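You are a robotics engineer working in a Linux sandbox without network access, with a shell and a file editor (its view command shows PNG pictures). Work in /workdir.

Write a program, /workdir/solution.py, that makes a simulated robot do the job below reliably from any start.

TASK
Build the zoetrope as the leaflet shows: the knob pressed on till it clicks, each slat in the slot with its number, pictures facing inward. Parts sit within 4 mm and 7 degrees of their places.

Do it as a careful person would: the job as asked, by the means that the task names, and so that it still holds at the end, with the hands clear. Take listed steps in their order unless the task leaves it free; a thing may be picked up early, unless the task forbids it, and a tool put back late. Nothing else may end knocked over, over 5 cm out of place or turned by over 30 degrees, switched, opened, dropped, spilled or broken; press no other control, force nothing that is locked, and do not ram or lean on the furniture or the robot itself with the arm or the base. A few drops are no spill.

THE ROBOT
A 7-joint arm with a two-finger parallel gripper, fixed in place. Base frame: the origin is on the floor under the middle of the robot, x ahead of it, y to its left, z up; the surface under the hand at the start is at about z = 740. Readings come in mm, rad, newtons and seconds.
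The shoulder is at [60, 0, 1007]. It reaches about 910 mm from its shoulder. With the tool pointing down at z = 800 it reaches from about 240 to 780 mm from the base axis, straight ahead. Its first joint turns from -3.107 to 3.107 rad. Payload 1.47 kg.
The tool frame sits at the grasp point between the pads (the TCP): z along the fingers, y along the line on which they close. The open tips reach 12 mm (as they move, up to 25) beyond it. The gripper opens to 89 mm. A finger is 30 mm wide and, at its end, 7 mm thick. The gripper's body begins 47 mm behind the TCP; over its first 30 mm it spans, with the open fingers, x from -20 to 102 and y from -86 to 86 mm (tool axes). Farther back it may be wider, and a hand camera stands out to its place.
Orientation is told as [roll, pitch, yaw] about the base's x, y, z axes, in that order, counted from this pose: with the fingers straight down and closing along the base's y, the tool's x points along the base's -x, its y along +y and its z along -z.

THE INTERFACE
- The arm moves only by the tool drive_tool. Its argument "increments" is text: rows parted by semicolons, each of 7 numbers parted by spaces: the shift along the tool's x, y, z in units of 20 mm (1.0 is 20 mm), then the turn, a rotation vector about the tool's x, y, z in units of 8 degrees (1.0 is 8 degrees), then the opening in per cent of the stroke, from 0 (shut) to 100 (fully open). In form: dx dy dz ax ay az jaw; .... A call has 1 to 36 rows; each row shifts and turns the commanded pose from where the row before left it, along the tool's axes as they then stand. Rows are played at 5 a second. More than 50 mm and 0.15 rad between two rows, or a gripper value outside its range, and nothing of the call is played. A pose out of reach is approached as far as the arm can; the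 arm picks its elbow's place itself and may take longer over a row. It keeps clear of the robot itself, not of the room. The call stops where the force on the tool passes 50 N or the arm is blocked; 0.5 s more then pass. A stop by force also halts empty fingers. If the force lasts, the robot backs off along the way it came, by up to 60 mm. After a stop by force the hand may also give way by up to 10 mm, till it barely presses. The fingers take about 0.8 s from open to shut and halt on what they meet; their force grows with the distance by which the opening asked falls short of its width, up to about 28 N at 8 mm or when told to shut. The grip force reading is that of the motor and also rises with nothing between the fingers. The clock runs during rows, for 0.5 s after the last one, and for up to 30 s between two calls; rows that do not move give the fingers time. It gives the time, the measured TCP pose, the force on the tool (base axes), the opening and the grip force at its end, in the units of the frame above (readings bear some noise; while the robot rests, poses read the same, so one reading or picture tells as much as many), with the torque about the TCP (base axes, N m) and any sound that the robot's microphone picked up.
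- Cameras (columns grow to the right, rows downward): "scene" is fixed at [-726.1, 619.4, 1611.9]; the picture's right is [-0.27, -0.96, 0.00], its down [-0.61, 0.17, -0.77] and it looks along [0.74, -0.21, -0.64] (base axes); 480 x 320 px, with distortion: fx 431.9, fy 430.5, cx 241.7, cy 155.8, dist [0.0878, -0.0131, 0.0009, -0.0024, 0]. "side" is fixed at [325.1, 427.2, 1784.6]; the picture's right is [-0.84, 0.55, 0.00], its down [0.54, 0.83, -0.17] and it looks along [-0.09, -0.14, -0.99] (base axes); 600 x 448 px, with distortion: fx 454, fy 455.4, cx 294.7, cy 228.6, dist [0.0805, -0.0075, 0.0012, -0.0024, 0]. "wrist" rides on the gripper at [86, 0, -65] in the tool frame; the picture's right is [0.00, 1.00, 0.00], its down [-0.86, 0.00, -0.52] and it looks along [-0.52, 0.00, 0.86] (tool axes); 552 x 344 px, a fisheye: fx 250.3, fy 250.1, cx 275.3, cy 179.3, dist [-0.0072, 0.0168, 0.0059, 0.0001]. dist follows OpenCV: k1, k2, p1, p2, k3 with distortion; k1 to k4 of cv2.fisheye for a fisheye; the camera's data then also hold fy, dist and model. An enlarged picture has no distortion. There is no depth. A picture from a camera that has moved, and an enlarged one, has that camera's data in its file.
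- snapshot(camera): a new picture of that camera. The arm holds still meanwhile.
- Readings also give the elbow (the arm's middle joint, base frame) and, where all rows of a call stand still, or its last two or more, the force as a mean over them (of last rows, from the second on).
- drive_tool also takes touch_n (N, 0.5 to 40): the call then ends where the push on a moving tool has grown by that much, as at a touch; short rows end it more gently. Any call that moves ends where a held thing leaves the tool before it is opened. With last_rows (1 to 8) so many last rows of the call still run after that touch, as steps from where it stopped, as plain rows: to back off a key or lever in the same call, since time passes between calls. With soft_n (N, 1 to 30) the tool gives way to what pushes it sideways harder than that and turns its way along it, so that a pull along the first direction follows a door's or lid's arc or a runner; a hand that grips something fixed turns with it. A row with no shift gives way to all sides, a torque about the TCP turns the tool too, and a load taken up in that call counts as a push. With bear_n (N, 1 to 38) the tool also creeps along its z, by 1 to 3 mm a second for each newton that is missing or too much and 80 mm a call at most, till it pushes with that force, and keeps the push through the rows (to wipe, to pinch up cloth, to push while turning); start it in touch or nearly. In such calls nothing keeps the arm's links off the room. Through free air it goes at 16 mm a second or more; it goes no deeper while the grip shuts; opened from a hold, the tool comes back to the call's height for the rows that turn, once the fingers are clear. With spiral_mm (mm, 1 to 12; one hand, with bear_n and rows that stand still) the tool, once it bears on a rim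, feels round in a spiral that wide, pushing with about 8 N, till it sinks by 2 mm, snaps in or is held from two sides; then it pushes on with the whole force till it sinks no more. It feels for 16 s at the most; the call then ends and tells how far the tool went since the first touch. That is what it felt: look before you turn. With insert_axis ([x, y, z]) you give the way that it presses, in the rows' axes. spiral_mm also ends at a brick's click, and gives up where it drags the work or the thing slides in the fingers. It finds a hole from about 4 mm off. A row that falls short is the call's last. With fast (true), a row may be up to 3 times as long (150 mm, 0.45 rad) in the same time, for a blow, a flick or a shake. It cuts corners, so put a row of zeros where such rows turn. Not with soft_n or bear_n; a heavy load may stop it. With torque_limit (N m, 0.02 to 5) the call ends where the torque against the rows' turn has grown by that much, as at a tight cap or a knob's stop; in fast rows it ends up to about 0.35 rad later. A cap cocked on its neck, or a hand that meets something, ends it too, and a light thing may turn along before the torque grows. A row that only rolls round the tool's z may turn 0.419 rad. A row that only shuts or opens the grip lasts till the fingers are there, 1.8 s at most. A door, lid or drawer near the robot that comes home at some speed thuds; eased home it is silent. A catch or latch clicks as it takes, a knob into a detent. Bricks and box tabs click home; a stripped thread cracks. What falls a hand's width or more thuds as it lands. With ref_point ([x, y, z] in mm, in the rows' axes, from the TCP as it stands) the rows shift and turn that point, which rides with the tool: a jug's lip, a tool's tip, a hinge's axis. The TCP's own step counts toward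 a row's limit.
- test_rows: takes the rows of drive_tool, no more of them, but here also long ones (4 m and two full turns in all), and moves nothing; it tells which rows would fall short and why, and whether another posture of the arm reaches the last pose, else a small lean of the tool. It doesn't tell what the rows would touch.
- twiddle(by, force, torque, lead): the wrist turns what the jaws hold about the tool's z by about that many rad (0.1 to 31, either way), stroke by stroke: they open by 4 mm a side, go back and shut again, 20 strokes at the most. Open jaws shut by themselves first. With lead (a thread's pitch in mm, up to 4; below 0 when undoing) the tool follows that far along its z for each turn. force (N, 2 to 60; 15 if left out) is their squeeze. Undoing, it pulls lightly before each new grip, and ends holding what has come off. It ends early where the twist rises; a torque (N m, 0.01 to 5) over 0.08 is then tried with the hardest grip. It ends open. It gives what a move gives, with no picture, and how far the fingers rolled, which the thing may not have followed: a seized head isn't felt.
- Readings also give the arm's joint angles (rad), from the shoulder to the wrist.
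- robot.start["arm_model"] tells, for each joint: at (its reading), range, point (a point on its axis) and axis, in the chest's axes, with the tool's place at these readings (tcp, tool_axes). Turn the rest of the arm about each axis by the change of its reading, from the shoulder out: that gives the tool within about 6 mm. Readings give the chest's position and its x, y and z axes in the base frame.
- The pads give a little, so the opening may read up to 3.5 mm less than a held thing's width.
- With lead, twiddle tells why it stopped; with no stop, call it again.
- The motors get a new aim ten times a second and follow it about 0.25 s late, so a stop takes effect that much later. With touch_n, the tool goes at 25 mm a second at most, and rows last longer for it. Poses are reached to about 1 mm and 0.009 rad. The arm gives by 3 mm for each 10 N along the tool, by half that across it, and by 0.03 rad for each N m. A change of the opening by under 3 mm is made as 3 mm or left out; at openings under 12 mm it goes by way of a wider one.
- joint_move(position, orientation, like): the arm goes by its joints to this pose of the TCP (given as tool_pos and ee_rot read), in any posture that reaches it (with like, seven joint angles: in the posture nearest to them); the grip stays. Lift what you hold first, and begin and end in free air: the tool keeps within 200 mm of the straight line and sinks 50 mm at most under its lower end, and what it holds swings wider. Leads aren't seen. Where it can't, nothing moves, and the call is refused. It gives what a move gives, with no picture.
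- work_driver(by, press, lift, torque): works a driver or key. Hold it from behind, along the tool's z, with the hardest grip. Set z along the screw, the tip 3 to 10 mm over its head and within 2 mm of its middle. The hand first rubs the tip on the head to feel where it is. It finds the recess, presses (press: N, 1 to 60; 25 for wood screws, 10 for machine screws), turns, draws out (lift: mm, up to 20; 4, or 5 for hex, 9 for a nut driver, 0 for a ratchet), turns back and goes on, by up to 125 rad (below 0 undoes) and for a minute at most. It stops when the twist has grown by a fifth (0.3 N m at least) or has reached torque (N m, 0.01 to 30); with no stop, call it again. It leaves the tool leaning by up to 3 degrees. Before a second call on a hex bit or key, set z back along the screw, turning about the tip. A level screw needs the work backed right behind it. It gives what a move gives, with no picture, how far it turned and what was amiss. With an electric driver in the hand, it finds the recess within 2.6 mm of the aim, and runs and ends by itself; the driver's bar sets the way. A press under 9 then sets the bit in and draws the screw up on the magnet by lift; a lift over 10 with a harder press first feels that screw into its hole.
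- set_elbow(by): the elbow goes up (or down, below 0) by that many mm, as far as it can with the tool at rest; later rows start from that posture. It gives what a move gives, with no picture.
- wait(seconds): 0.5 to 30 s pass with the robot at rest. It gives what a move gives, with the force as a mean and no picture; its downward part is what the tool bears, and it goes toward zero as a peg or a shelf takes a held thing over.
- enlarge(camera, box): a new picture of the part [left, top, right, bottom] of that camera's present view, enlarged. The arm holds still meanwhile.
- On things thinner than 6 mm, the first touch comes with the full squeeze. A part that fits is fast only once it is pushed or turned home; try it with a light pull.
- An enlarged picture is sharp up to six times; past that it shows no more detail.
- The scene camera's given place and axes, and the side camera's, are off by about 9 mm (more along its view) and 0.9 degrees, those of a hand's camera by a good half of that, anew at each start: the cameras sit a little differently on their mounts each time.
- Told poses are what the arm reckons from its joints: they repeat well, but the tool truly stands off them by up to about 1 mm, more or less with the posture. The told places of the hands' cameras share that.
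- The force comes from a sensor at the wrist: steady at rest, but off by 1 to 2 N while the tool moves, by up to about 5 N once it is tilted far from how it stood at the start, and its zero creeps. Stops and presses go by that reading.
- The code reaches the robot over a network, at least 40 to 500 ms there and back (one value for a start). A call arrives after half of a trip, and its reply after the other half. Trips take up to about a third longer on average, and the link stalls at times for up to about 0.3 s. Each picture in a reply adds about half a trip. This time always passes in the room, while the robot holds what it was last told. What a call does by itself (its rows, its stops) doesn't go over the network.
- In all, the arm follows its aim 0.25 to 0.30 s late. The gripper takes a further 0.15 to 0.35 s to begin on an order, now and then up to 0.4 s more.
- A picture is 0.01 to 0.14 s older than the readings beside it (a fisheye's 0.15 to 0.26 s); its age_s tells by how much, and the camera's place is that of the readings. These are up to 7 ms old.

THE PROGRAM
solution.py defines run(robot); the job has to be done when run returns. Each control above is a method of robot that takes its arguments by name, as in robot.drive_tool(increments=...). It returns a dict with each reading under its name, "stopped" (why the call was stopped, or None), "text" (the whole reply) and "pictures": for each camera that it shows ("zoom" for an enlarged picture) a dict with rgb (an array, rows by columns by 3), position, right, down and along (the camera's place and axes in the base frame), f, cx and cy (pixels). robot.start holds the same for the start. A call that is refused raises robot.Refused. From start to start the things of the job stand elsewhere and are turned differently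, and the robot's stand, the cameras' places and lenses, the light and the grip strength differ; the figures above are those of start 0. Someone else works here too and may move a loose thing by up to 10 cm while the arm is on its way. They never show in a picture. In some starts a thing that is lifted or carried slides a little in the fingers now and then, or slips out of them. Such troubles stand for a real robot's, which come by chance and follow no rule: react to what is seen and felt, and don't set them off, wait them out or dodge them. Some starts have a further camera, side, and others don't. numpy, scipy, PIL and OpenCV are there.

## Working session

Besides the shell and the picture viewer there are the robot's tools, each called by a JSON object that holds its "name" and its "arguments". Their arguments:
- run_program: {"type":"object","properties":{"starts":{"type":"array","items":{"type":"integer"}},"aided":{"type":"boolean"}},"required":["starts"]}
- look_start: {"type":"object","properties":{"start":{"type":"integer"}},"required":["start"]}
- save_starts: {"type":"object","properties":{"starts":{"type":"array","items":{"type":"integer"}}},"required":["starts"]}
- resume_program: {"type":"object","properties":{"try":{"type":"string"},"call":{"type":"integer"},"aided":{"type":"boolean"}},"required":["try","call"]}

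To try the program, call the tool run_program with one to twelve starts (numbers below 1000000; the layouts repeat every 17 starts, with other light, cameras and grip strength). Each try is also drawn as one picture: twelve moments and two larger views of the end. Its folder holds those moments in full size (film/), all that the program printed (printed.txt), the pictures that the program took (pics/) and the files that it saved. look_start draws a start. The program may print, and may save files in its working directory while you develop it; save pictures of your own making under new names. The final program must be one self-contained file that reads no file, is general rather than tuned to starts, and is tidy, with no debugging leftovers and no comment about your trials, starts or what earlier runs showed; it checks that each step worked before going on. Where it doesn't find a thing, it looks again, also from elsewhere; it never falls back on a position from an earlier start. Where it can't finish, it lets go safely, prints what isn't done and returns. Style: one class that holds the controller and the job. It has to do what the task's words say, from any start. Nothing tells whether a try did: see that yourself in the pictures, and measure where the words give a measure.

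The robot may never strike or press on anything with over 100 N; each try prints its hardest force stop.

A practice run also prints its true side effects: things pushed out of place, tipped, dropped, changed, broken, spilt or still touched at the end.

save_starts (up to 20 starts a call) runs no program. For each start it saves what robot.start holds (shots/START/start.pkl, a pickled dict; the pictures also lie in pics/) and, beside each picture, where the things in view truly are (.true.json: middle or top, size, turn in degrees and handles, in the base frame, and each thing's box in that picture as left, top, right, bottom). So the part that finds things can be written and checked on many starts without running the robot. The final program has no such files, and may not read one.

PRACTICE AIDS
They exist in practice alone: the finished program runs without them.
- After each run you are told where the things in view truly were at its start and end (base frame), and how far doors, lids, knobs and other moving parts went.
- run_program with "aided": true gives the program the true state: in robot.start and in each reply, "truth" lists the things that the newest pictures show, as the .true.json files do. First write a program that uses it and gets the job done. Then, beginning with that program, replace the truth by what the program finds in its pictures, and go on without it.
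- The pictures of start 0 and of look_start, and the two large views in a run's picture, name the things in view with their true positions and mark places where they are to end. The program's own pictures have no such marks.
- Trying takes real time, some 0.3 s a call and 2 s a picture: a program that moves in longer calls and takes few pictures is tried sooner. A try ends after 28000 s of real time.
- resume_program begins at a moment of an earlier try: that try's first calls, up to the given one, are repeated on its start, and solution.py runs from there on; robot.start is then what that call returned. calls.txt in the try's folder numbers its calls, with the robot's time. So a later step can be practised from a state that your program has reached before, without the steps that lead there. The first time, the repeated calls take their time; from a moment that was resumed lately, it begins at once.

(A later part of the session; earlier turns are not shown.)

```bash
cd /workdir && cat src/a_head.py
```

```text
"""Builds the zoetrope: collar, bearing, turntable, weight, sleeve, knob, twelve slats.

Lengths are in mm and angles in rad. A pose is a 4 x 4 matrix in the base frame. Every
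thing is measured by fitting its outline to enlarged pictures of the wrist camera.
"""
from itertools import product
from types import SimpleNamespace

import cv2
import numpy as np
from scipy.ndimage import gaussian_filter, maximum_filter, median_filter
from scipy.optimize import least_squares, linear_sum_assignment
from scipy.spatial.transform import Rotation

UP = np.array([0., 0., 1.])
DEGREE = np.pi / 180

# The robot
SHOULDER = np.array([60., 0., 1007.])
ARM_LENGTH, WRIST_BACK, WRIST_OFFSET = 641, 247, 76
HEADING_LIMIT = 152 * DEGREE
FINGERS_DOWN = np.diag([-1., 1., -1.])
STROKE = 88.8

# The kit. A round thing is a list of cylinders (radius, bottom, top) about its own z,
# and of further circles (radius, height) that show on its faces.
TABLE_LEVEL, MAT_THICKNESS = 740, 9
BORE, FILLET = 4.3, 1.4
SPINDLE_TOP, BOSS_TOP = 117, 33.7
ROUND = {
    'collar': ([(11, -5, 5)], [(BORE, -5), (BORE, 5)]),
    'bearing': ([(13, -4.5, 4.5)], [(r, h) for r in (BORE, 7, 10.5) for h in (-4.5, 4.5)]),
    'weight': ([(22, -5, 5)], [(BORE, -5), (BORE, 5)]),
    'sleeve': ([(9, -7, 7)], [(BORE, -7), (BORE, 7)]),
    'knob': ([(9, -17.5, -4.5), (12.95, -4.5, 4.4)], [(BORE, -17.5)]),
    'turntable': ([(15, -17, 7)], [(BORE, 7)]),
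    'base': ([(60, 0, 9.5), (4, BOSS_TOP, SPINDLE_TOP - 1)], [(13, BOSS_TOP), (3, SPINDLE_TOP)]),
}
FLOOR, RIM = -17, -3.6
BULK = {'turntable': [(93.5, -22, RIM)], 'base': [(40, 0, 17), (19, 0, BOSS_TOP)]}
SLOT_RADIUS, SLOT_EDGES, NUMBER_RADIUS = 85, (78.1, 81.5, 88.5, 91.8), 64
STACK = ['collar', 'bearing', 'turntable', 'weight', 'sleeve', 'knob']
SMALL_PARTS = [name for name in STACK if name != 'turntable']
SLAT = np.array([40., 3., 80.])
PICTURE_SIDE, PICTURE_BOTTOM, PICTURE_TOP = 19, -24.5, 39
SLATS = [f'slat {number}' for number in range(1, 13)]
SLAT_ORDER = [f'slat {number}' for number in (1, 2, 3, 4, 5, 6, 12, 11, 10, 9, 8, 7)]

# The handling
GAP, HOVER, LEAST_LEAN, ELBOW_ROOM = 13, 36, -25 * DEGREE, 135
SLAT_OPENING, SLAT_OVERLAP, SLAT_HOVER = 14, 19, 100


class Unfinished(Exception):
    """A step that could not be done."""


# Geometry

def unit(vectors):
    return vectors / (np.linalg.norm(vectors, axis=-1, keepdims=True) + 1e-12)


def wrap(angle):
    return (angle + np.pi) % (2 * np.pi) - np.pi


def bearing_of(vector):
    return np.arctan2(vector[1], vector[0])


def level(angle):
    return np.array([np.cos(angle), np.sin(angle), 0.])


def turn(vector):
    return Rotation.from_rotvec(vector).as_matrix()


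def turn_vector(matrix):
    return Rotation.from_matrix(matrix).as_rotvec()


def pose(position=(0, 0, 0), rotation=np.eye(3)):
    matrix = np.eye(4)
    matrix[:3, :3], matrix[:3, 3] = rotation, position
    return matrix


def inverse(frame):
    return np.linalg.inv(frame)


def raised(frame, height):
    return pose(height * UP) @ frame


def carry(frame, points):
    return np.asarray(points) @ frame[:3, :3].T + frame[:3, 3]


def tilt_of(frame):
    return np.arccos(np.clip(frame[2, 2], -1, 1))


def distance(first, second):
    return np.linalg.norm(first[:3, 3] - second[:3, 3])


def grid(*axes):
    return np.stack(np.meshgrid(*axes, indexing='ij'), -1).reshape(-1, len(axes)).astype(float)


# Pictures

def camera_frame(picture):
    left, _, right = np.linalg.svd(np.c_[picture['right'], picture['down'], picture['along']])
    return pose(picture['position'], left @ right)


def make_view(picture, mount=np.eye(4)):
    """A picture with the pose of its camera, corrected by the mount's error."""
    told = camera_frame(picture)
    rgb, f, cx, cy = (picture[key] for key in ('rgb', 'f', 'cx', 'cy'))
    if np.any(picture.get('dist', 0)):
        lens = np.array([[f, 0, cx], [0, picture['fy'], cy], [0, 0, 1]])
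        rgb = cv2.undistort(rgb, lens, np.array(picture['dist'], float))
    return SimpleNamespace(rgb=rgb, told=told, frame=told @ mount, f=f, centre=np.array([cx, cy]), cache={})


def project(view, points):
    local = (np.asarray(points) - view.frame[:3, 3]) @ view.frame[:3, :3]
    return view.centre + view.f * local[..., :2] / np.maximum(local[..., 2:], 1)


def on_level(view, pixels, height):
    rays = np.c_[(pixels - view.centre) / view.f, np.ones(len(pixels))] @ view.frame[:3, :3].T
    return view.frame[:3, 3] + rays * ((height - view.frame[2, 3]) / rays[:, 2:])


def within(view, pixels, margin=3):
    return ((pixels > margin) & (pixels < np.array(view.rgb.shape[1::-1]) - 1 - margin)).all(-1)


def pixels_per_mm(view, point):
    return view.f / max((point - view.frame[:3, 3]) @ view.frame[:3, 2], 1)


def flatten(view, plane, width, height, scale):
    """What the view shows of the plane's x and y, with its origin in the middle and y upward."""
    rows, columns = np.mgrid[:round(height * scale) + 1, :round(width * scale) + 1] / scale
    local = np.stack([columns - width / 2, height / 2 - rows, 0 * rows], -1)
    pixels = project(view, carry(plane, local)).astype(np.float32)
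    image = cv2.remap(view.rgb, pixels, None, cv2.INTER_LINEAR, borderMode=cv2.BORDER_REPLICATE)
    return image, within(view, pixels), local


def is_green(rgb):
    red, green, blue = np.moveaxis(cv2.GaussianBlur(rgb, (0, 0), 1) + 4., -1, 0)
    return (green > 1.13 * red) & (green > .93 * blue) & (green > 30)


def is_red(rgb):
    red, green, blue = np.moveaxis(rgb + 4., -1, 0)
    return (red > 1.25 * green) & (red > 1.15 * blue) & (green < 1.15 * blue + 8)


def blobs(mask, opening):
    """The mask's patches, largest first, each as its pixels."""
    mask = cv2.morphologyEx(mask.astype(np.uint8), cv2.MORPH_OPEN, np.ones((opening, opening)))
    count, labels, stats, _ = cv2.connectedComponentsWithStats(mask)
    order = sorted(range(1, count), key=lambda label: -stats[label, cv2.CC_STAT_AREA])
    return [np.argwhere(labels == label)[:, ::-1] for label in order[:8]]


def smoothed(view):
    if 'smooth' not in view.cache:
        view.cache['smooth'] = cv2.GaussianBlur(16 * np.sqrt(view.rgb + np.float32(6)), (0, 0), 1)
    return view.cache['smooth']


def edge_field(view, blur):
    """Per pixel a complex number: its size tells how clear an edge is, its angle twice the normal's."""
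    blur = round(max(blur, .6) * 2) / 2
    if blur not in view.cache:
        dy, dx = np.gradient(smoothed(view), axis=(0, 1))
        energy = (dx * dx + dy * dy).sum(2)
        field = ((dx + 1j * dy) ** 2).sum(2) / (energy + 4 + 6 * np.median(energy))
        view.cache[blur] = gaussian_filter(field.astype(np.complex64), blur)
    return view.cache[blur]


# Outlines

def round_outline(name, eye):
    """Points and tangents of the edges that an eye sees of a round thing, in the thing's frame."""
    cylinders, circles = ROUND[name]
    circles = [circle for circle in circles if abs(eye[2] - circle[1]) > .25 * np.linalg.norm(eye)]
    rims = [(radius, height) for radius, *ends in cylinders for height in ends]
    points, tangents = [], []
    for radius, height in circles + (rims[:-1] if name == 'knob' else rims):
        angles = np.linspace(0, 2 * np.pi, int(min(12 + 2 * radius, 90)), endpoint=False)
        points.append(np.c_[radius * np.cos(angles), radius * np.sin(angles), 0 * angles + height])
        tangents.append(np.c_[-np.sin(angles), np.cos(angles), 0 * angles])
    slope = np.hypot(*eye[:2]) / np.linalg.norm(eye)
    for (radius, bottom, top), side in product(cylinders, (-1, 1)):
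        angle = bearing_of(eye) + side * np.arccos(min(radius / (np.hypot(*eye[:2]) + 1e-9), 1))
        heights = np.linspace(bottom, top, int(min((top - bottom) * slope / 1.8, 16)) + 2)[1:-1]
        points.append(radius * level(angle) + np.outer(heights, UP))
        tangents.append(np.outer(np.ones_like(heights), UP))
    if name == 'turntable':
        for angle in np.arange(12) * np.pi / 6:
            points.append(grid(SLOT_EDGES, np.linspace(-17, 17, 6), [RIM]) @ turn(angle * UP).T)
            tangents.append(np.tile(level(angle + np.pi / 2), (len(points[-1]), 1)))
    points, tangents = np.vstack(points), np.vstack(tangents)
    rays = unit(eye - points) + 1e-9
    flat = (rays[:, :2] ** 2).sum(1)
    nearest = -(points[:, :2] * rays[:, :2]).sum(1) / flat
    seen = np.ones(len(points), bool)
    for radius, bottom, top in cylinders + BULK.get(name, []):
        square = nearest ** 2 - ((points[:, :2] ** 2).sum(1) - (radius - .02) ** 2) / flat
        chord = np.sqrt(np.maximum(square, 0))
        ends = (np.array([[bottom], [top]]) - points[:, 2]) / rays[:, 2]
        enters = np.maximum(np.maximum(nearest - chord, ends.min(0)), 0)
        seen &= np.minimum(nearest + chord, ends.max(0)) - enters < .05
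    for (radius, _, top), (wider, *_) in zip(cylinders, cylinders[1:]):
        if wider > radius:
            seen &= (points[:, 2] != top) | (np.hypot(*points[:, :2].T) > radius + .1)
    edges = [(points[seen], tangents[seen])] + ([rounded_rim(*rims[-1], eye)] if name == 'knob' else [])
    return map(np.vstack, zip(*edges))


def rounded_rim(radius, height, eye):
    """The same for the skyline of a rounded upper rim."""
    radial = np.array([level(angle) for angle in np.arange(36) * np.pi / 18])
    centres, tangents = (radius - FILLET) * radial + (height - FILLET) * UP, np.cross(UP, radial)
    normals = unit(np.cross(tangents, eye - centres))
    normals *= np.sign((normals * (radial + UP)).sum(1, keepdims=True))
    seen = np.minimum(normals[:, 2], (normals * radial).sum(1)) > -.15
    return (centres + FILLET * normals)[seen], tangents[seen]


def slat_outline(eye):
    """The same for a slat: x along its width, y out of its back, z up."""
    edges = []
    for axis, signs in product(range(3), product((-1, 1), repeat=2)):
        others = [other for other in range(3) if other != axis]
        faces = sum(sign * eye[other] > SLAT[other] / 2 for sign, other in zip(signs, others))
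        if faces == 1 or faces == 2 and axis == 1:
            ends = np.outer([-1, 1], SLAT / 2)
            ends[:, others] = signs * SLAT[others] / 2
            edges.append(ends)
    if eye[1] < -.2 * np.linalg.norm(eye):
        corners = np.array([[PICTURE_SIDE * side, -SLAT[1] / 2, height] for side, height in
                            ((-1, PICTURE_BOTTOM), (-1, PICTURE_TOP), (1, PICTURE_TOP), (1, PICTURE_BOTTOM))])
        edges += zip(corners, np.roll(corners, 1, 0))
    points, tangents = [], []
    for first, last in edges:
        count = int(np.clip(np.linalg.norm(last - first) / 3, 4, 20))
        points.append(first + np.outer((np.arange(count) + .5) / count, last - first))
        tangents.append(np.tile(unit(last - first), (count, 1)))
    return np.vstack(points), np.vstack(tangents)


def outline(name, frame, view, keep=None):
    """A thing's visible edges: their points, pixels and normals in the picture."""
    eye = (view.frame[:3, 3] - frame[:3, 3]) @ frame[:3, :3]
    points, tangents = round_outline(name, eye) if name in ROUND else slat_outline(eye)
    points, tangents = carry(frame, points), tangents @ frame[:3, :3].T
    if keep:
        kept = keep(points, view)
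        points, tangents = points[kept], tangents[kept]
    pixels = project(view, points)
    return points, pixels, unit(project(view, points + .01 * tangents) - pixels)[:, ::-1] * [1, -1]


def support(name, frame, views, shifts=np.zeros((1, 3)), slack=0., keep=None):
    """How well the pictures' edges bear out a thing's outline (1 at best), for each shift of it."""
    total, count = np.zeros(len(shifts)), np.zeros(len(shifts))
    centre = frame[:3, 3]
    for view in views:
        _, pixels, normals = outline(name, frame, view, keep)
        field = edge_field(view, slack * pixels_per_mm(view, centre))
        pixels = pixels + (project(view, centre + shifts) - project(view, centre))[:, None]
        shown = within(view, pixels)
        columns, rows = np.moveaxis(np.rint(pixels * shown[..., None]).astype(int), -1, 0)
        directions = (normals @ [1, -1j]) ** 2
        sectors = np.rint(np.angle(directions) * 3 / np.pi).astype(int) % 6
        weights = 1 / (np.bincount(sectors)[sectors] + 5)
        total += ((field[rows, columns] * directions).real * shown) @ weights
        count += np.maximum(shown @ weights, .3 * weights.sum())
    return total / np.maximum(count, .1)


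def edge_offsets(view, pixels, normals, reach):
    """How far along each normal the best edge lies, and a weight for it."""
    steps = np.arange(-reach - 1, reach + 1.1, .5)
    where = (pixels[:, None] + steps[:, None] * normals[:, None]).astype(np.float32)
    profile = cv2.remap(smoothed(view), where, None, cv2.INTER_CUBIC, borderMode=cv2.BORDER_REPLICATE)
    slope, steps = np.linalg.norm(profile[:, 2:] - profile[:, :-2], axis=2), steps[1:-1]
    before, middle, after = slope[:, :-2], slope[:, 1:-1], slope[:, 2:]
    merit = middle * (middle >= np.maximum(before, after)) / (1 + 2 * (steps[1:-1] / reach) ** 2)
    best = np.arange(len(pixels)), merit.argmax(1)
    fraction = (before - after)[best] / ((before - 2 * middle + after)[best] - 1e-6) / 4
    weights = merit[best] ** 2 / (merit[best] ** 2 + 6) * within(view, pixels)
    return steps[1:-1][best[1]] + np.clip(fraction, -.25, .25), weights


def fit(name, frame, views, spread, reaches=(2, 1.5, 1, .7, .5, .5), keep=None, mount=None):
    """Moves a thing's outline onto the edges. spread: how far it may shift and turn, in its own axes.

    Given a mount, the camera's mount is fitted too, in place.
    """
    start = frame
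    stiffness = np.r_[np.square(spread) ** -1., np.full(6, 1e12 if mount is None else 1e-3)]
    for reach in reaches:
        rows, offsets, weights, bounds = [], [], [], []
        for view in views:
            points, pixels, normals = outline(name, frame, view, keep)
            if not within(view, pixels).any():
                continue
            window = max(reach * pixels_per_mm(view, frame[:3, 3]), 2)
            offset, weight = edge_offsets(view, pixels, normals, window)
            seen, own = carry(inverse(view.frame), points), carry(inverse(frame), points)
            slope = np.c_[normals * view.f, -(normals * (pixels - view.centre)).sum(1)] / seen[:, 2:]
            own_slope = slope @ view.frame[:3, :3].T @ frame[:3, :3]
            rows.append(np.c_[own_slope, np.cross(own, own_slope), -slope, -np.cross(seen, slope)])
            offsets.append(offset)
            weights.append(weight)
            bounds.append(np.full(len(offset), max(window / 4, .6)))
        if not rows:
            break
        rows, offsets, weights, bounds = map(np.concatenate, (rows, offsets, weights, bounds))
        back = inverse(frame) @ start
        pull = stiffness * np.r_[back[:3, 3], turn_vector(back[:3, :3]), np.zeros(6)]
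        step = np.zeros(12)
        for scale in (3, 2, 1, 1, 1):
            weighted = rows.T * weights / (1 + ((offsets - rows @ step) / (scale * bounds)) ** 2)
            step = np.linalg.solve(weighted @ rows + np.diag(stiffness), weighted @ offsets + pull)
        frame = frame @ pose(step[:3], turn(step[3:6]))
        if mount is not None:
            mount[:] = mount @ pose(step[6:9], turn(step[9:]))
            for view in views:
                view.frame = view.told @ mount
    return frame


# Finding things

def find_mat(views, height):
    """The green mat's pose (x away from the robot) and half size."""
    points = []
    for view in views:
        patches = blobs(is_green(view.rgb), 3)
        for patch in patches:
            if len(patch) > .1 * len(patches[0]) and len(patch) > 300:
                points.append(on_level(view, patch, height)[:, :2])
    if not points:
        return None
    centre, size, angle = cv2.minAreaRect(np.vstack(points).astype(np.float32))
    outward = level(angle * DEGREE + (np.pi / 2 if size[0] > size[1] else 0))
    outward *= np.sign(outward[:2] @ (centre - SHOULDER[:2]))
    mat = pose([*centre, height], turn(bearing_of(outward) * UP))
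    local = (np.vstack(points) - centre) @ mat[:2, :2]
    sides = []
    for axis in (0, 1):
        bands = np.rint(local[:, 1 - axis] / 15)
        strips = [local[bands == band, axis] for band in np.unique(bands)]
        sides.append([np.percentile([strip.min() for strip in strips], 30),
                      np.percentile([strip.max() for strip in strips], 70)])
    return mat @ pose([*np.mean(sides, 1), 0]), np.diff(sides)[:, 0] / 2


def fit_mount(base, views, mount):
    """Fits the base and, in place, the camera's mount: first to the red patch's rim, then to all edges."""
    rims = [cv2.convexHull(blobs(is_red(view.rgb), 5)[0])[:, 0] for view in views]

    def misfit(values):
        mount[:] = pose(values[2:5], turn(values[5:] / 100))
        errors = [values[5:], values[2:5] / 20]
        for view, rim in zip(views, rims):
            view.frame = view.told @ mount
            points = on_level(view, rim[within(view, rim)], base[2, 3] + 7)
            errors.append(np.linalg.norm(points[:, :2] - values[:2], axis=1) - 60.5)
        return np.concatenate(errors)

    values = least_squares(misfit, np.r_[base[:2, 3], np.zeros(6)], loss='soft_l1').x
    misfit(values)
    return fit('base', pose([*values[:2], base[2, 3]]), views, [9, 9, 9, 1e-4, 1e-4, 1e-4],
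               (4, 3, 3, 2, 2, 1.5, 1, .7, .7), mount=mount)


def standing_out(view, plane, half):
    """Places on the plane that differ from their surroundings both along and across it."""
    image, shown, local = flatten(view, plane, *(2 * half), .5)
    lab = cv2.cvtColor(image, cv2.COLOR_RGB2LAB) * np.float32([.6, 1.5, 1.5])
    contrast = np.min([np.linalg.norm(lab - median_filter(lab, size), axis=2)
                       for size in ((55, 1, 1), (1, 55, 1))], 0)
    contrast = np.minimum(contrast, 35) * shown * np.where(is_green(image), .25, 1)
    found = []
    for size in (2.2, 6):
        strength = gaussian_filter(contrast, size)
        peaks = (strength == maximum_filter(strength, 11)) & (strength > 8)
        found += zip(strength[peaks], carry(plane, local[peaks]))
    return found


def attitudes(name):
    """The ways in which a round part may lie."""
    found = []
    for tilt in range(0, 181 if name == 'knob' else 91, 15):
        count = max(round(18 * np.sin(tilt * DEGREE)), 1)
        sweep = np.pi if tilt == 90 and name != 'knob' else 2 * np.pi
        found += [turn(level(angle) * tilt * DEGREE) for angle in np.arange(count) * sweep / count]
    return found


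def depth_of(name, rotation):
    """How far a thing reaches below its origin."""
    if name not in ROUND:
        return np.abs(rotation[2]) @ SLAT / 2
    upright = rotation[2, 2]
    return max(radius * np.sqrt(max(1 - upright ** 2, 0)) - end * upright
               for radius, *ends in ROUND[name][0] + BULK.get(name, []) for end in ends)


def colour_of(name, frame, views):
    """The median colour of a round part in each view."""
    radius, bottom, top = ROUND[name][0][-1]
    ring = np.array([.8 * radius * level(angle) for angle in np.arange(24) * np.pi / 12])
    colours = []
    for view in views:
        height = top if (view.frame[:3, 3] - frame[:3, 3]) @ frame[:3, 2] > 0 else bottom
        pixels = project(view, carry(frame, np.vstack([ring + height * UP, .5 * ring + (top + bottom) / 2 * UP])))
        columns, rows = np.rint(pixels[within(view, pixels)]).astype(int).T
        if len(rows):
            colours.append(np.median(view.rgb[rows, columns], 0))
    return colours


def colour_fits(name, colour):
    """Whether a part can show this colour, under any light."""
    red, green, blue = colour + 6
    if name == 'knob':
        return red > 1.12 * green and red > 1.08 * blue and green < 1.2 * blue
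    if name == 'sleeve':
        return blue > 1.15 * green and blue > 1.3 * red
    if name == 'weight':
        return blue < .8 * min(red, green) and red < 1.6 * green or green > 200
    spread = max(red, green, blue) / min(red, green, blue)
    return spread < 1.5 and (name == 'bearing' or green > 90)


def search_part(name, place, views, levels, reach=8):
    """The best fit of a round part near a place, and its support."""
    steps = span(reach, 1.6)
    shifts = grid(steps, steps, levels)
    trials = []
    for rotation in attitudes(name):
        frame = pose([*place[:2], depth_of(name, rotation)], rotation)
        centre = pose(shifts.mean(0)) @ frame
        scores = support(name, centre, views, shifts - shifts.mean(0), slack=.8)
        trials.append((scores.max(), pose(shifts[scores.argmax()]) @ frame))
    trials.sort(key=lambda trial: -trial[0])
    fits = [fit(name, frame, views, [1, 1, 1, .1, .1, 1e-4]) for _, frame in trials[:4]]
    scores = [support(name, frame, views)[0] for frame in fits]
    return max(scores), fits[int(np.argmax(scores))]


def settle(name, frame, views, spread, steps, keep=None):
    """Fits a thing that may be off its pose by the steps along its own axes. Gives the support too."""
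    shifts = grid(*steps) @ frame[:3, :3].T
    scores = support(name, frame, views, shifts, .6, keep)
    fits = [fit(name, start, views, spread, (1.2, 1, .7, .5, .5), keep)
            for start in (frame, pose(shifts[scores.argmax()]) @ frame)]
    scores = [support(name, frame, views, keep=keep)[0] for frame in fits]
    return max(scores), fits[int(np.argmax(scores))]


def span(reach, step=1.):
    return np.arange(-reach, reach + step / 2, step)


def showing(views, point, margin=12):
    return [view for view in views if within(view, project(view, point), margin)]


def scan_slats(views, mat, half):
    """Poses of upright slats on the mat with their support, the clearest first."""
    greens = [is_green(view.rgb) for view in views]

    def upper(points, _view):
        return points[:, 2] > mat[2, 3] + 30

    def hides_mat(frame):
        hidden = [0]
        for view, green in zip(views, greens):
            pixels = project(view, carry(frame, grid(span(15, 10), [0], span(30, 10))))
            columns, rows = np.rint(pixels[within(view, pixels)]).astype(int).T
            hidden += list(~green[rows, columns])
        return np.mean(hidden) ** 2

    steps = np.arange(-21, 21, 1.5)
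    shifts = grid(steps, steps, [0]) @ mat[:3, :3].T
    trials = []
    for tile in grid(*(np.arange(21 - size, size + 20, 42) for size in half), [SLAT[2] / 2]):
        frame = pose(carry(mat, tile), mat[:3, :3] @ turn(-np.pi / 2 * UP))
        scores = support('slat', frame, showing(views, frame[:3, 3] + 35 * UP), shifts, .8, upper)
        frame = pose(shifts[scores.argmax()]) @ frame
        trials.append((scores.max() * hides_mat(frame), frame))
    fits = []
    for _, frame in sorted(trials, key=lambda trial: -trial[0])[:50]:
        score, frame = settle('slat', frame, showing(views, frame[:3, 3] + 35 * UP), [2, 2, .5, .01, .003, .02],
                              (span(12), span(3), [0]), upper)
        fits.append((score * hides_mat(frame), frame))
    found = []
    for score, frame in sorted(fits, key=lambda trial: -trial[0]):
        if all(distance(frame, other) > 45 for _, other in found):
            found.append((score, frame))
    return found


def rough_turntable(views, mat, half):
    """Where a dark disc of the turntable's size lies, and in which view it shows best."""
    disc = cv2.circle(np.zeros((113, 113), np.float32), (56, 56), 55, -1, -1)
    cv2.circle(disc, (56, 56), 47, 1, -1)
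    best, place = .45, None
    for view in views:
        plane = raised(mat, 12)
        image, shown, local = flatten(view, plane, *(2 * half + 160), .5)
        dark = (~is_green(image) & (np.ptp(image, axis=2) < 30) & (image.max(2) < 150) & shown).astype(np.float32)
        scores = cv2.filter2D(dark, -1, disc / (disc > 0).sum(), borderType=cv2.BORDER_CONSTANT)
        scores *= (np.abs(local[..., :2]) < half).all(2)
        if scores.max() > best:
            best, place = scores.max(), carry(plane, local.reshape(-1, 3)[scores.argmax()])
    return None if place is None else pose([*place[:2], mat[2, 3] + depth_of('turntable', np.eye(3))])


def slot_frame(number):
    """A seated slat's pose in the turntable's frame, whose x points at slot 1."""
    angle = (1 - number) * np.pi / 6
    return pose(SLOT_RADIUS * level(angle) + (FLOOR + SLAT[2] / 2) * UP, turn((angle - np.pi / 2) * UP))


def strokes(grey):
    """The thin bright lines of a picture with 4 pixels a mm, from 0 to 1."""
    lines = cv2.morphologyEx(np.float32(grey), cv2.MORPH_TOPHAT, np.ones((17, 17)))
    return np.clip(lines / max(np.percentile(lines, 97), 1) * 1.4 - .4, 0, 1)


def number_band(view, table):
    """The turntable's ring of numbers, unrolled clockwise from its x at a quarter degree a column."""
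    radii, angles = np.meshgrid(NUMBER_RADIUS + np.arange(36, -37, -1) / 4, np.arange(1440) * -DEGREE / 4, indexing='ij')
    local = np.stack([radii * np.cos(angles), radii * np.sin(angles), 0 * radii + FLOOR], -1)
    pixels = project(view, carry(table, local)).astype(np.float32)
    return strokes(cv2.remap(view.rgb, pixels, None, cv2.INTER_LINEAR).min(2))


def turn_to_numbers(view, table, band=None):
    """Turns a turntable's pose so that its x points at the 1: by a known band, or by the wide 10, 11, 12."""
    seen = number_band(view, table)
    if band is not None:
        spectrum = (np.fft.rfft(seen) * np.fft.rfft(band).conj()).sum(0)
        return table @ pose(rotation=turn(-np.fft.irfft(spectrum).argmax() * DEGREE / 4 * UP))
    ink = seen.sum(0)
    first = round(-np.angle(np.fft.rfft(ink)[12]) / 12 / DEGREE * 4)
    widths = np.roll(ink, 60 - first).reshape(12, 120) @ np.linspace(-1, 1, 120) ** 2
    first += 120 * np.argmax(sum(np.roll(widths, back) for back in (1, 2, 3)))
    return table @ pose(rotation=turn(-first * DEGREE / 4 * UP))


def glyph(ink):
    """A number's strokes, cut out and brought to one height."""
    count, labels, stats, _ = cv2.connectedComponentsWithStats((ink > .35).astype(np.uint8))
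    if count < 2:
        return np.zeros((24, 44), np.float32)
    tall = 1 + np.flatnonzero(stats[1:, cv2.CC_STAT_HEIGHT] > .7 * stats[1:, cv2.CC_STAT_HEIGHT].max())
    left, top, width, height = cv2.boundingRect(np.isin(labels, tall).astype(np.uint8))
    scale = height / 20
    cut = np.array([[scale, 0, left + (width - 1) / 2 - 21.5 * scale], [0, scale, top + (height - 1) / 2 - 11.5 * scale]])
    image = cv2.warpAffine(cv2.GaussianBlur(ink, (0, 0), scale), cut, (44, 24), flags=cv2.WARP_INVERSE_MAP | cv2.INTER_LINEAR)
    return (image - image.mean()) / (np.linalg.norm(image - image.mean()) + 1e-6)


def table_glyphs(view, table):
    planes = [table @ slot_frame(number) @ pose([0, NUMBER_RADIUS - SLOT_RADIUS, -SLAT[2] / 2]) for number in range(1, 13)]
    return [glyph(strokes(flatten(view, plane, 23, 17, 4)[0].min(2))) for plane in planes]


def slat_glyph(view, slat):
    """The number in the upper part of a slat's picture."""
    plane = slat @ pose([5, -SLAT[1] / 2, 28.5], turn([np.pi / 2, 0, 0]))
    return glyph(strokes(-60 * np.log(flatten(view, plane, 25, 18, 4)[0].max(2) + 10.)))
```

```bash
cd /workdir && cat src/b_arm.py src/c_class.py
```

```text
# The arm and the gripper

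def tool_pose(position, heading, lean=0.):
    """Fingers down and the camera toward the heading, then the fingers swung toward it by lean."""
    return pose(position, turn((heading + np.pi) * UP) @ FINGERS_DOWN @ turn([0, lean, 0]))


def to_polar(tool):
    """Radius, azimuth, height, swing and heading: paths in these keep the last joint in its range."""
    offset = tool[:3, 3] - SHOULDER
    azimuth = bearing_of(offset)
    rotation = turn(-azimuth * UP) @ tool[:3, :3]
    swing = unit(np.cross(rotation[:, 2], UP)) * np.arccos(np.clip(-rotation[2, 2], -1, 1))
    heading = bearing_of(turn(-swing) @ rotation[:, 0])
    return np.r_[np.hypot(*offset[:2]), azimuth, tool[2, 3], swing[:2], heading]


def from_polar(polar):
    radius, azimuth, height, *swing, heading = polar
    rotation = turn(azimuth * UP) @ turn([*swing, 0]) @ tool_pose((0, 0, 0), heading)[:3, :3]
    return pose(SHOULDER * [1, 1, 0] + radius * level(azimuth) + height * UP, rotation)


def reachable(tool, spare=0):
    wrist = tool[:3, 3] - WRIST_BACK * tool[:3, 2] - SHOULDER
    x, y, z = wrist @ tool[:3, :3]
    return (np.hypot(z, np.hypot(x, y) - WRIST_OFFSET) < ARM_LENGTH - spare
            and abs(np.arctan2(y, x)) < HEADING_LIMIT and abs(to_polar(tool)[5]) < HEADING_LIMIT
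            and np.hypot(*wrist[:2]) > 215 and np.hypot(*(tool[:3, 3] - SHOULDER)[:2]) > 200)


def fingertips(opening):
    """How far the tips stand beyond the TCP."""
    return np.sqrt(55 ** 2 - (opening / 2 - 8.9) ** 2) - 30


def hand_points(opening, closed=None):
    """Points over the gripper's underside in the tool's frame, from an opening down to a closed one."""
    closed = opening if closed is None else closed
    tips = max(fingertips(opening), fingertips(closed))
    points = [grid(np.linspace(-20, 102, 16), np.linspace(-86, 86, 22), [-47]),
              grid([102], np.linspace(-48, 48, 13), [-65, -85, -105])]
    for side in (-1, 1):
        points.append(grid(np.linspace(-16, 16, 7), side * np.linspace(closed / 2, opening / 2 + 7, 4), [tips]))
        for back, thickness in ((12, 8), (21, 14), (30, 20), (40, 31), (50, 42)):
            across = side * (opening / 2 + np.linspace(0, thickness, 4))
            points.append(grid(np.linspace(-18, 18, 5), across, [tips - back]))
    for back in (77, 110, 150, 200):
        points.append([55 * level(angle) - back * UP for angle in np.arange(36) * np.pi / 18])
    return np.vstack(points)


def pieces_of(name):
    """Points round each convex piece of a thing, in its own frame."""
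    if name not in ROUND:
        return [grid(*(np.linspace(-size / 2, size / 2, count) for size, count in zip(SLAT, (5, 2, 9))))]
    cylinders = ROUND[name][0] + BULK.get(name, [])
    return [np.array([radius * level(angle) + height * UP for height in ends
                      for angle in np.linspace(0, 2 * np.pi, int(radius) + 8)]) for radius, *ends in cylinders]


def width_of(name):
    return 2 * ROUND[name][0][-1][0] if name in ROUND else SLAT[1]


def between_pads(hold, name):
    """A thing's pose in the tool's frame once the pads have centred and squared it."""
    if name in ROUND:
        square = np.cross(hold[:3, 2], unit(hold[:3, 2] * [1, 0, 1]))
    else:
        square = np.cross(hold[:3, 1], [0, np.sign(hold[1, 1]), 0])
    return pose(hold[:3, 3] * [1, 0, 1], turn(square) @ hold[:3, :3])


def slat_grip(side, lean):
    """The tool's pose in a slat's frame when it holds it by its upper end."""
    return tool_pose((SLAT[2] / 2 - SLAT_OVERLAP) * UP, side, lean) @ pose(-fingertips(SLAT[1]) * UP)


def reading_pose(reading):
    return pose(reading['tool_pos'], Rotation.from_euler('xyz', reading['ee_rot']).as_matrix() @ FINGERS_DOWN)


class ZoetropeBuilder:
    """The controller and the job."""

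    def __init__(self, robot):
        self.robot = robot
        self.reading = robot.start
        self.tool = reading_pose(robot.start)
        self.opening = STROKE
        self.lens = robot.start['pictures']['wrist']
        self.told_camera = inverse(self.tool) @ camera_frame(self.lens)
        self.mount = np.eye(4)
        self.mat = self.mat_half = None
        self.things = {}
        self.held = self.hold = None
        self.band = self.glyphs = None
        self.done = []

    # Moving

    def drive(self, frames=(), rest=2, pace=45, **options):
        """Plays straight moves through the frames. Tells whether the arm got to the end."""
        rows, last = [], self.tool
        for frame in frames:
            step = inverse(last) @ frame
            shift, spin = step[:3, 3], turn_vector(step[:3, :3])
            count = int(max(np.linalg.norm(shift) / pace, np.linalg.norm(spin) / .14)) + 1
            rows += [np.r_[shift @ turn(spin * row / count) / 20, spin / DEGREE / 8] / count for row in range(count)]
            last = frame
        jaw = np.clip(100 * self.opening / STROKE, 0, 100)
        rows = [' '.join(f'{value:.5f}' for value in (*row, jaw)) for row in rows + [np.zeros(6)] * rest]
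        for first in range(0, len(rows), 36):
            self.reading = self.robot.drive_tool(increments=';'.join(rows[first:first + 36]), **options)
            if self.reading['stopped'] or 'out of reach' in self.reading['text']:
                self.tool = reading_pose(self.reading)
                return False
        self.tool = last
        return True

    def set_opening(self, opening):
        self.opening = opening
        self.drive(rest=4)

    def ground(self, points):
        """The level of the mat or the table under the points."""
        on_mat = (np.abs(carry(inverse(self.mat), points)[..., :2]) < self.mat_half).all(-1)
        return self.mat[2, 3] - MAT_THICKNESS * ~on_mat

    def relief(self, margin, without=()):
        """A function that gives the height of what stands under points, all things widened by the margin."""
        cell, extent = 2, 700
        into_mat = inverse(self.mat)
        outward, along = np.mgrid[-extent:extent:cell, -extent:extent:cell]
        on_mat = (abs(outward) < self.mat_half[0] + 2) & (abs(along) < self.mat_half[1] + 2)
        leaflet = np.minimum((outward - self.mat_half[0] - 35 + margin) * 1.45, 230)
        heights = np.maximum(MAT_THICKNESS * on_mat, leaflet) + self.mat[2, 3] - MAT_THICKNESS
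        for name, frame in self.things.items():
            if name in without or name == self.held:
                continue
            for points in pieces_of(name):
                points = carry(frame, points)
                cells = (carry(into_mat, points)[:, 1::-1] + extent) / cell
                hull = cv2.convexHull(np.rint(cells).astype(np.int32))
                mask = cv2.fillConvexPoly(np.zeros(heights.shape, np.uint8), hull, 1)
                cv2.polylines(mask, [hull], True, 1, max(round(2 * margin / cell), 1))
                heights[(mask > 0) & (heights < points[:, 2].max())] = points[:, 2].max()

        def under(points):
            cells = np.rint((carry(into_mat, points)[:, :2] + extent) / cell).astype(int)
            return heights[tuple(np.clip(cells, 0, len(heights) - 1).T)]
        return under

    @staticmethod
    def clearance(tool, points, under):
        points = carry(tool, points)
        return (points[:, 2] - under(points)).min()

    @staticmethod
    def in_sight(point, eye, under):
        ray = point + np.outer(np.arange(2, 150, 3), unit(eye - point))
        return (ray[:, 2] > under(ray))[:int(np.linalg.norm(eye - point) / 3)].all()

    def travel(self, goal):
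        """Goes to a pose over everything that is in the way."""
        points = hand_points(self.opening)
        if self.held:
            points = np.vstack([points, carry(self.hold, np.vstack(pieces_of(self.held)))])
        under = self.relief(20)
        for _ in range(3):
            first = to_polar(self.tool)
            change = to_polar(goal) - first
            sweep = abs(change[1]) + abs(change[5]) + np.hypot(*change[3:5])
            count = int(max(np.hypot(change[0], change[1] * first[0]) / 38, sweep / .13)) + 1
            frames = [from_polar(first + change * step / count) for step in range(count + 1)]
            lifts = np.array([max(18 - self.clearance(frame, points, under), 0) for frame in frames])
            lifts = np.minimum(np.maximum.accumulate(lifts), np.maximum.accumulate(lifts[::-1])[::-1])
            path = [raised(frame, lift) for frame, lift in zip(frames, lifts)]
            self.drive(path[int(lifts[0] < 1):] + [goal] * int(lifts[-1] > 0), rest=3)
            error = inverse(self.tool) @ reading_pose(self.reading)
            shift, spin = error[:3, 3], turn_vector(error[:3, :3])
            share = .6 if np.linalg.norm(np.r_[shift, 150 * spin]) < 2 else 1
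            self.tool = self.tool @ pose(share * shift, turn(share * spin))
            if distance(self.tool, goal) < 3:
                return
        raise Unfinished('the arm cannot get to a pose that it needs')

    def take_posture(self):
        """Brings the arm to its elbow-up posture, high over the table."""
        azimuth = bearing_of(self.mat[:3, 3] - SHOULDER)
        start = bearing_of(self.tool[:3, 3] - SHOULDER)
        for angle, radius in product((start, azimuth), (420, 360)):
            goal = from_polar([radius, angle, self.mat[2, 3] + 290, 0, 0, 0])
            angles = Rotation.from_matrix(goal[:3, :3] @ FINGERS_DOWN).as_euler('xyz')
            try:
                self.reading = self.robot.joint_move(position=goal[:3, 3].tolist(), orientation=angles.tolist(),
                                                     like=[angle, -.3, 0, 2.1, 0, 1.3, 0])
            except self.robot.Refused:
                continue
            self.tool = reading_pose(self.reading) if self.reading['stopped'] else goal
            return

    # Looking

    def look(self, target, radius):
        """An enlarged picture of a ball round the target, from where the hand is."""
        local = carry(inverse(self.tool @ self.told_camera @ self.mount), target)
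        angle = np.arctan2(np.hypot(*local[:2]), local[2])
        middle = np.array([self.lens['cx'], self.lens['cy']]) + self.lens['f'] * angle * unit(local[:2])
        half = max(self.lens['f'] * np.arctan(radius / np.linalg.norm(local)), 40)
        size = np.array(self.lens['rgb'].shape[1::-1])
        box = np.r_[np.clip(middle - half, 0, size - 40), np.clip(middle + half, 40, size)]
        reply = self.robot.enlarge(camera='wrist', box=[int(value) for value in box])
        return make_view(reply['pictures']['zoom'], self.mount)

    def look_from(self, eye, target, radius):
        """Takes the camera as near to the eye as it can, with the target clear of the fingers, and looks."""
        camera = self.told_camera @ self.mount
        points, under = hand_points(self.opening), self.relief(20)
        now, radial = to_polar(self.tool), level(bearing_of(eye - SHOULDER))
        options = []
        for away, up in ((0, 0), (-30, 0), (30, 0), (0, 40), (-70, 0), (70, 0), (-40, 70), (-130, 40)):
            place = eye + away * radial + up * UP
            width = np.arctan(radius / np.linalg.norm(target - place))
            for heading, lean in product(np.arange(-150, 151, 15) * DEGREE, np.array([0, 15, 30, 42]) * DEGREE):
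                tool = tool_pose(place, bearing_of(radial) + heading, lean) @ pose(-camera[:3, 3])
                x, y, z = carry(inverse(tool @ camera), target)
                misfit = (max(abs(np.arctan2(x, z)) + width - 50 * DEGREE, 0)
                          + max(abs(np.arctan2(y, z) + 12 * DEGREE) + width - 27 * DEGREE, 0))
                if reachable(tool, 5) and self.clearance(tool, points, under) > 18:
                    change = to_polar(tool) - now
                    motion = abs(change[5]) + 2 * np.hypot(*change[3:5])
                    options.append((25 * misfit + motion + np.hypot(away, up) / 12, tool))
            if options and min(cost for cost, _ in options) < 2.5:
                break
        if not options:
            raise Unfinished('no place for the camera')
        self.travel(min(options, key=lambda option: option[0])[1])
        return self.look(target, radius)

    def find_mat_roughly(self):
        """Finds the mat with the fixed cameras."""
        for camera in ('scene', 'side'):
            picture = self.robot.start['pictures'].get(camera)
            if picture:
                found = find_mat([make_view(picture)], TABLE_LEVEL + MAT_THICKNESS)
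                if found:
                    self.mat, self.mat_half = found
                    return
        raise Unfinished('the mat is not in sight')

    def find_base_roughly(self):
        for along in (0, 200, -200):
            target = carry(self.mat, [0, along, 0])
            view = self.look_from(target + 360 * UP, target, 190)
            for patch in blobs(is_red(view.rgb), 5):
                points = on_level(view, patch, self.mat[2, 3] + 9)[:, :2].astype(np.float32)
                centre, radius = cv2.minEnclosingCircle(points)
                if 50 < radius < 75 and cv2.contourArea(cv2.convexHull(points)) > 2.3 * radius ** 2:
                    return pose([*centre, self.mat[2, 3]])
        raise Unfinished('the base is not in sight')

    def calibrate(self):
        """Measures the base and the camera's mount together, from several sides."""
        base = self.things['base'] = self.find_base_roughly()
        tip = carry(base, SPINDLE_TOP * UP)
        views = []
        for heading, lean, spot in ((-110, 0, (0, 0, 62)), (0, 0, (65, -65, 70)), (0, 0, (65, 65, 70)),
                                    (0, 32, (10, 0, 70)), (0, 0, (0, 0, 62)), (110, 0, (0, 0, 62))):
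            tool = tool_pose(tip, bearing_of(tip - SHOULDER) + heading * DEGREE, lean * DEGREE) @ pose(-np.array(spot))
            while not reachable(tool) and np.linalg.norm(tool[:3, 3] - tip) < 200:
                tool = pose(-10 * level(bearing_of(tip - SHOULDER))) @ tool
            self.travel(tool)
            views.append(self.look(carry(base, 45 * UP), 85))
        self.things['base'] = fit_mount(base, views, self.mount)
        self.note('cal', self.things['base'][:3, 3], self.mount[:3, 3], support('base', self.things['base'], views))
        return support('base', self.things['base'], views)[0] > .65
```

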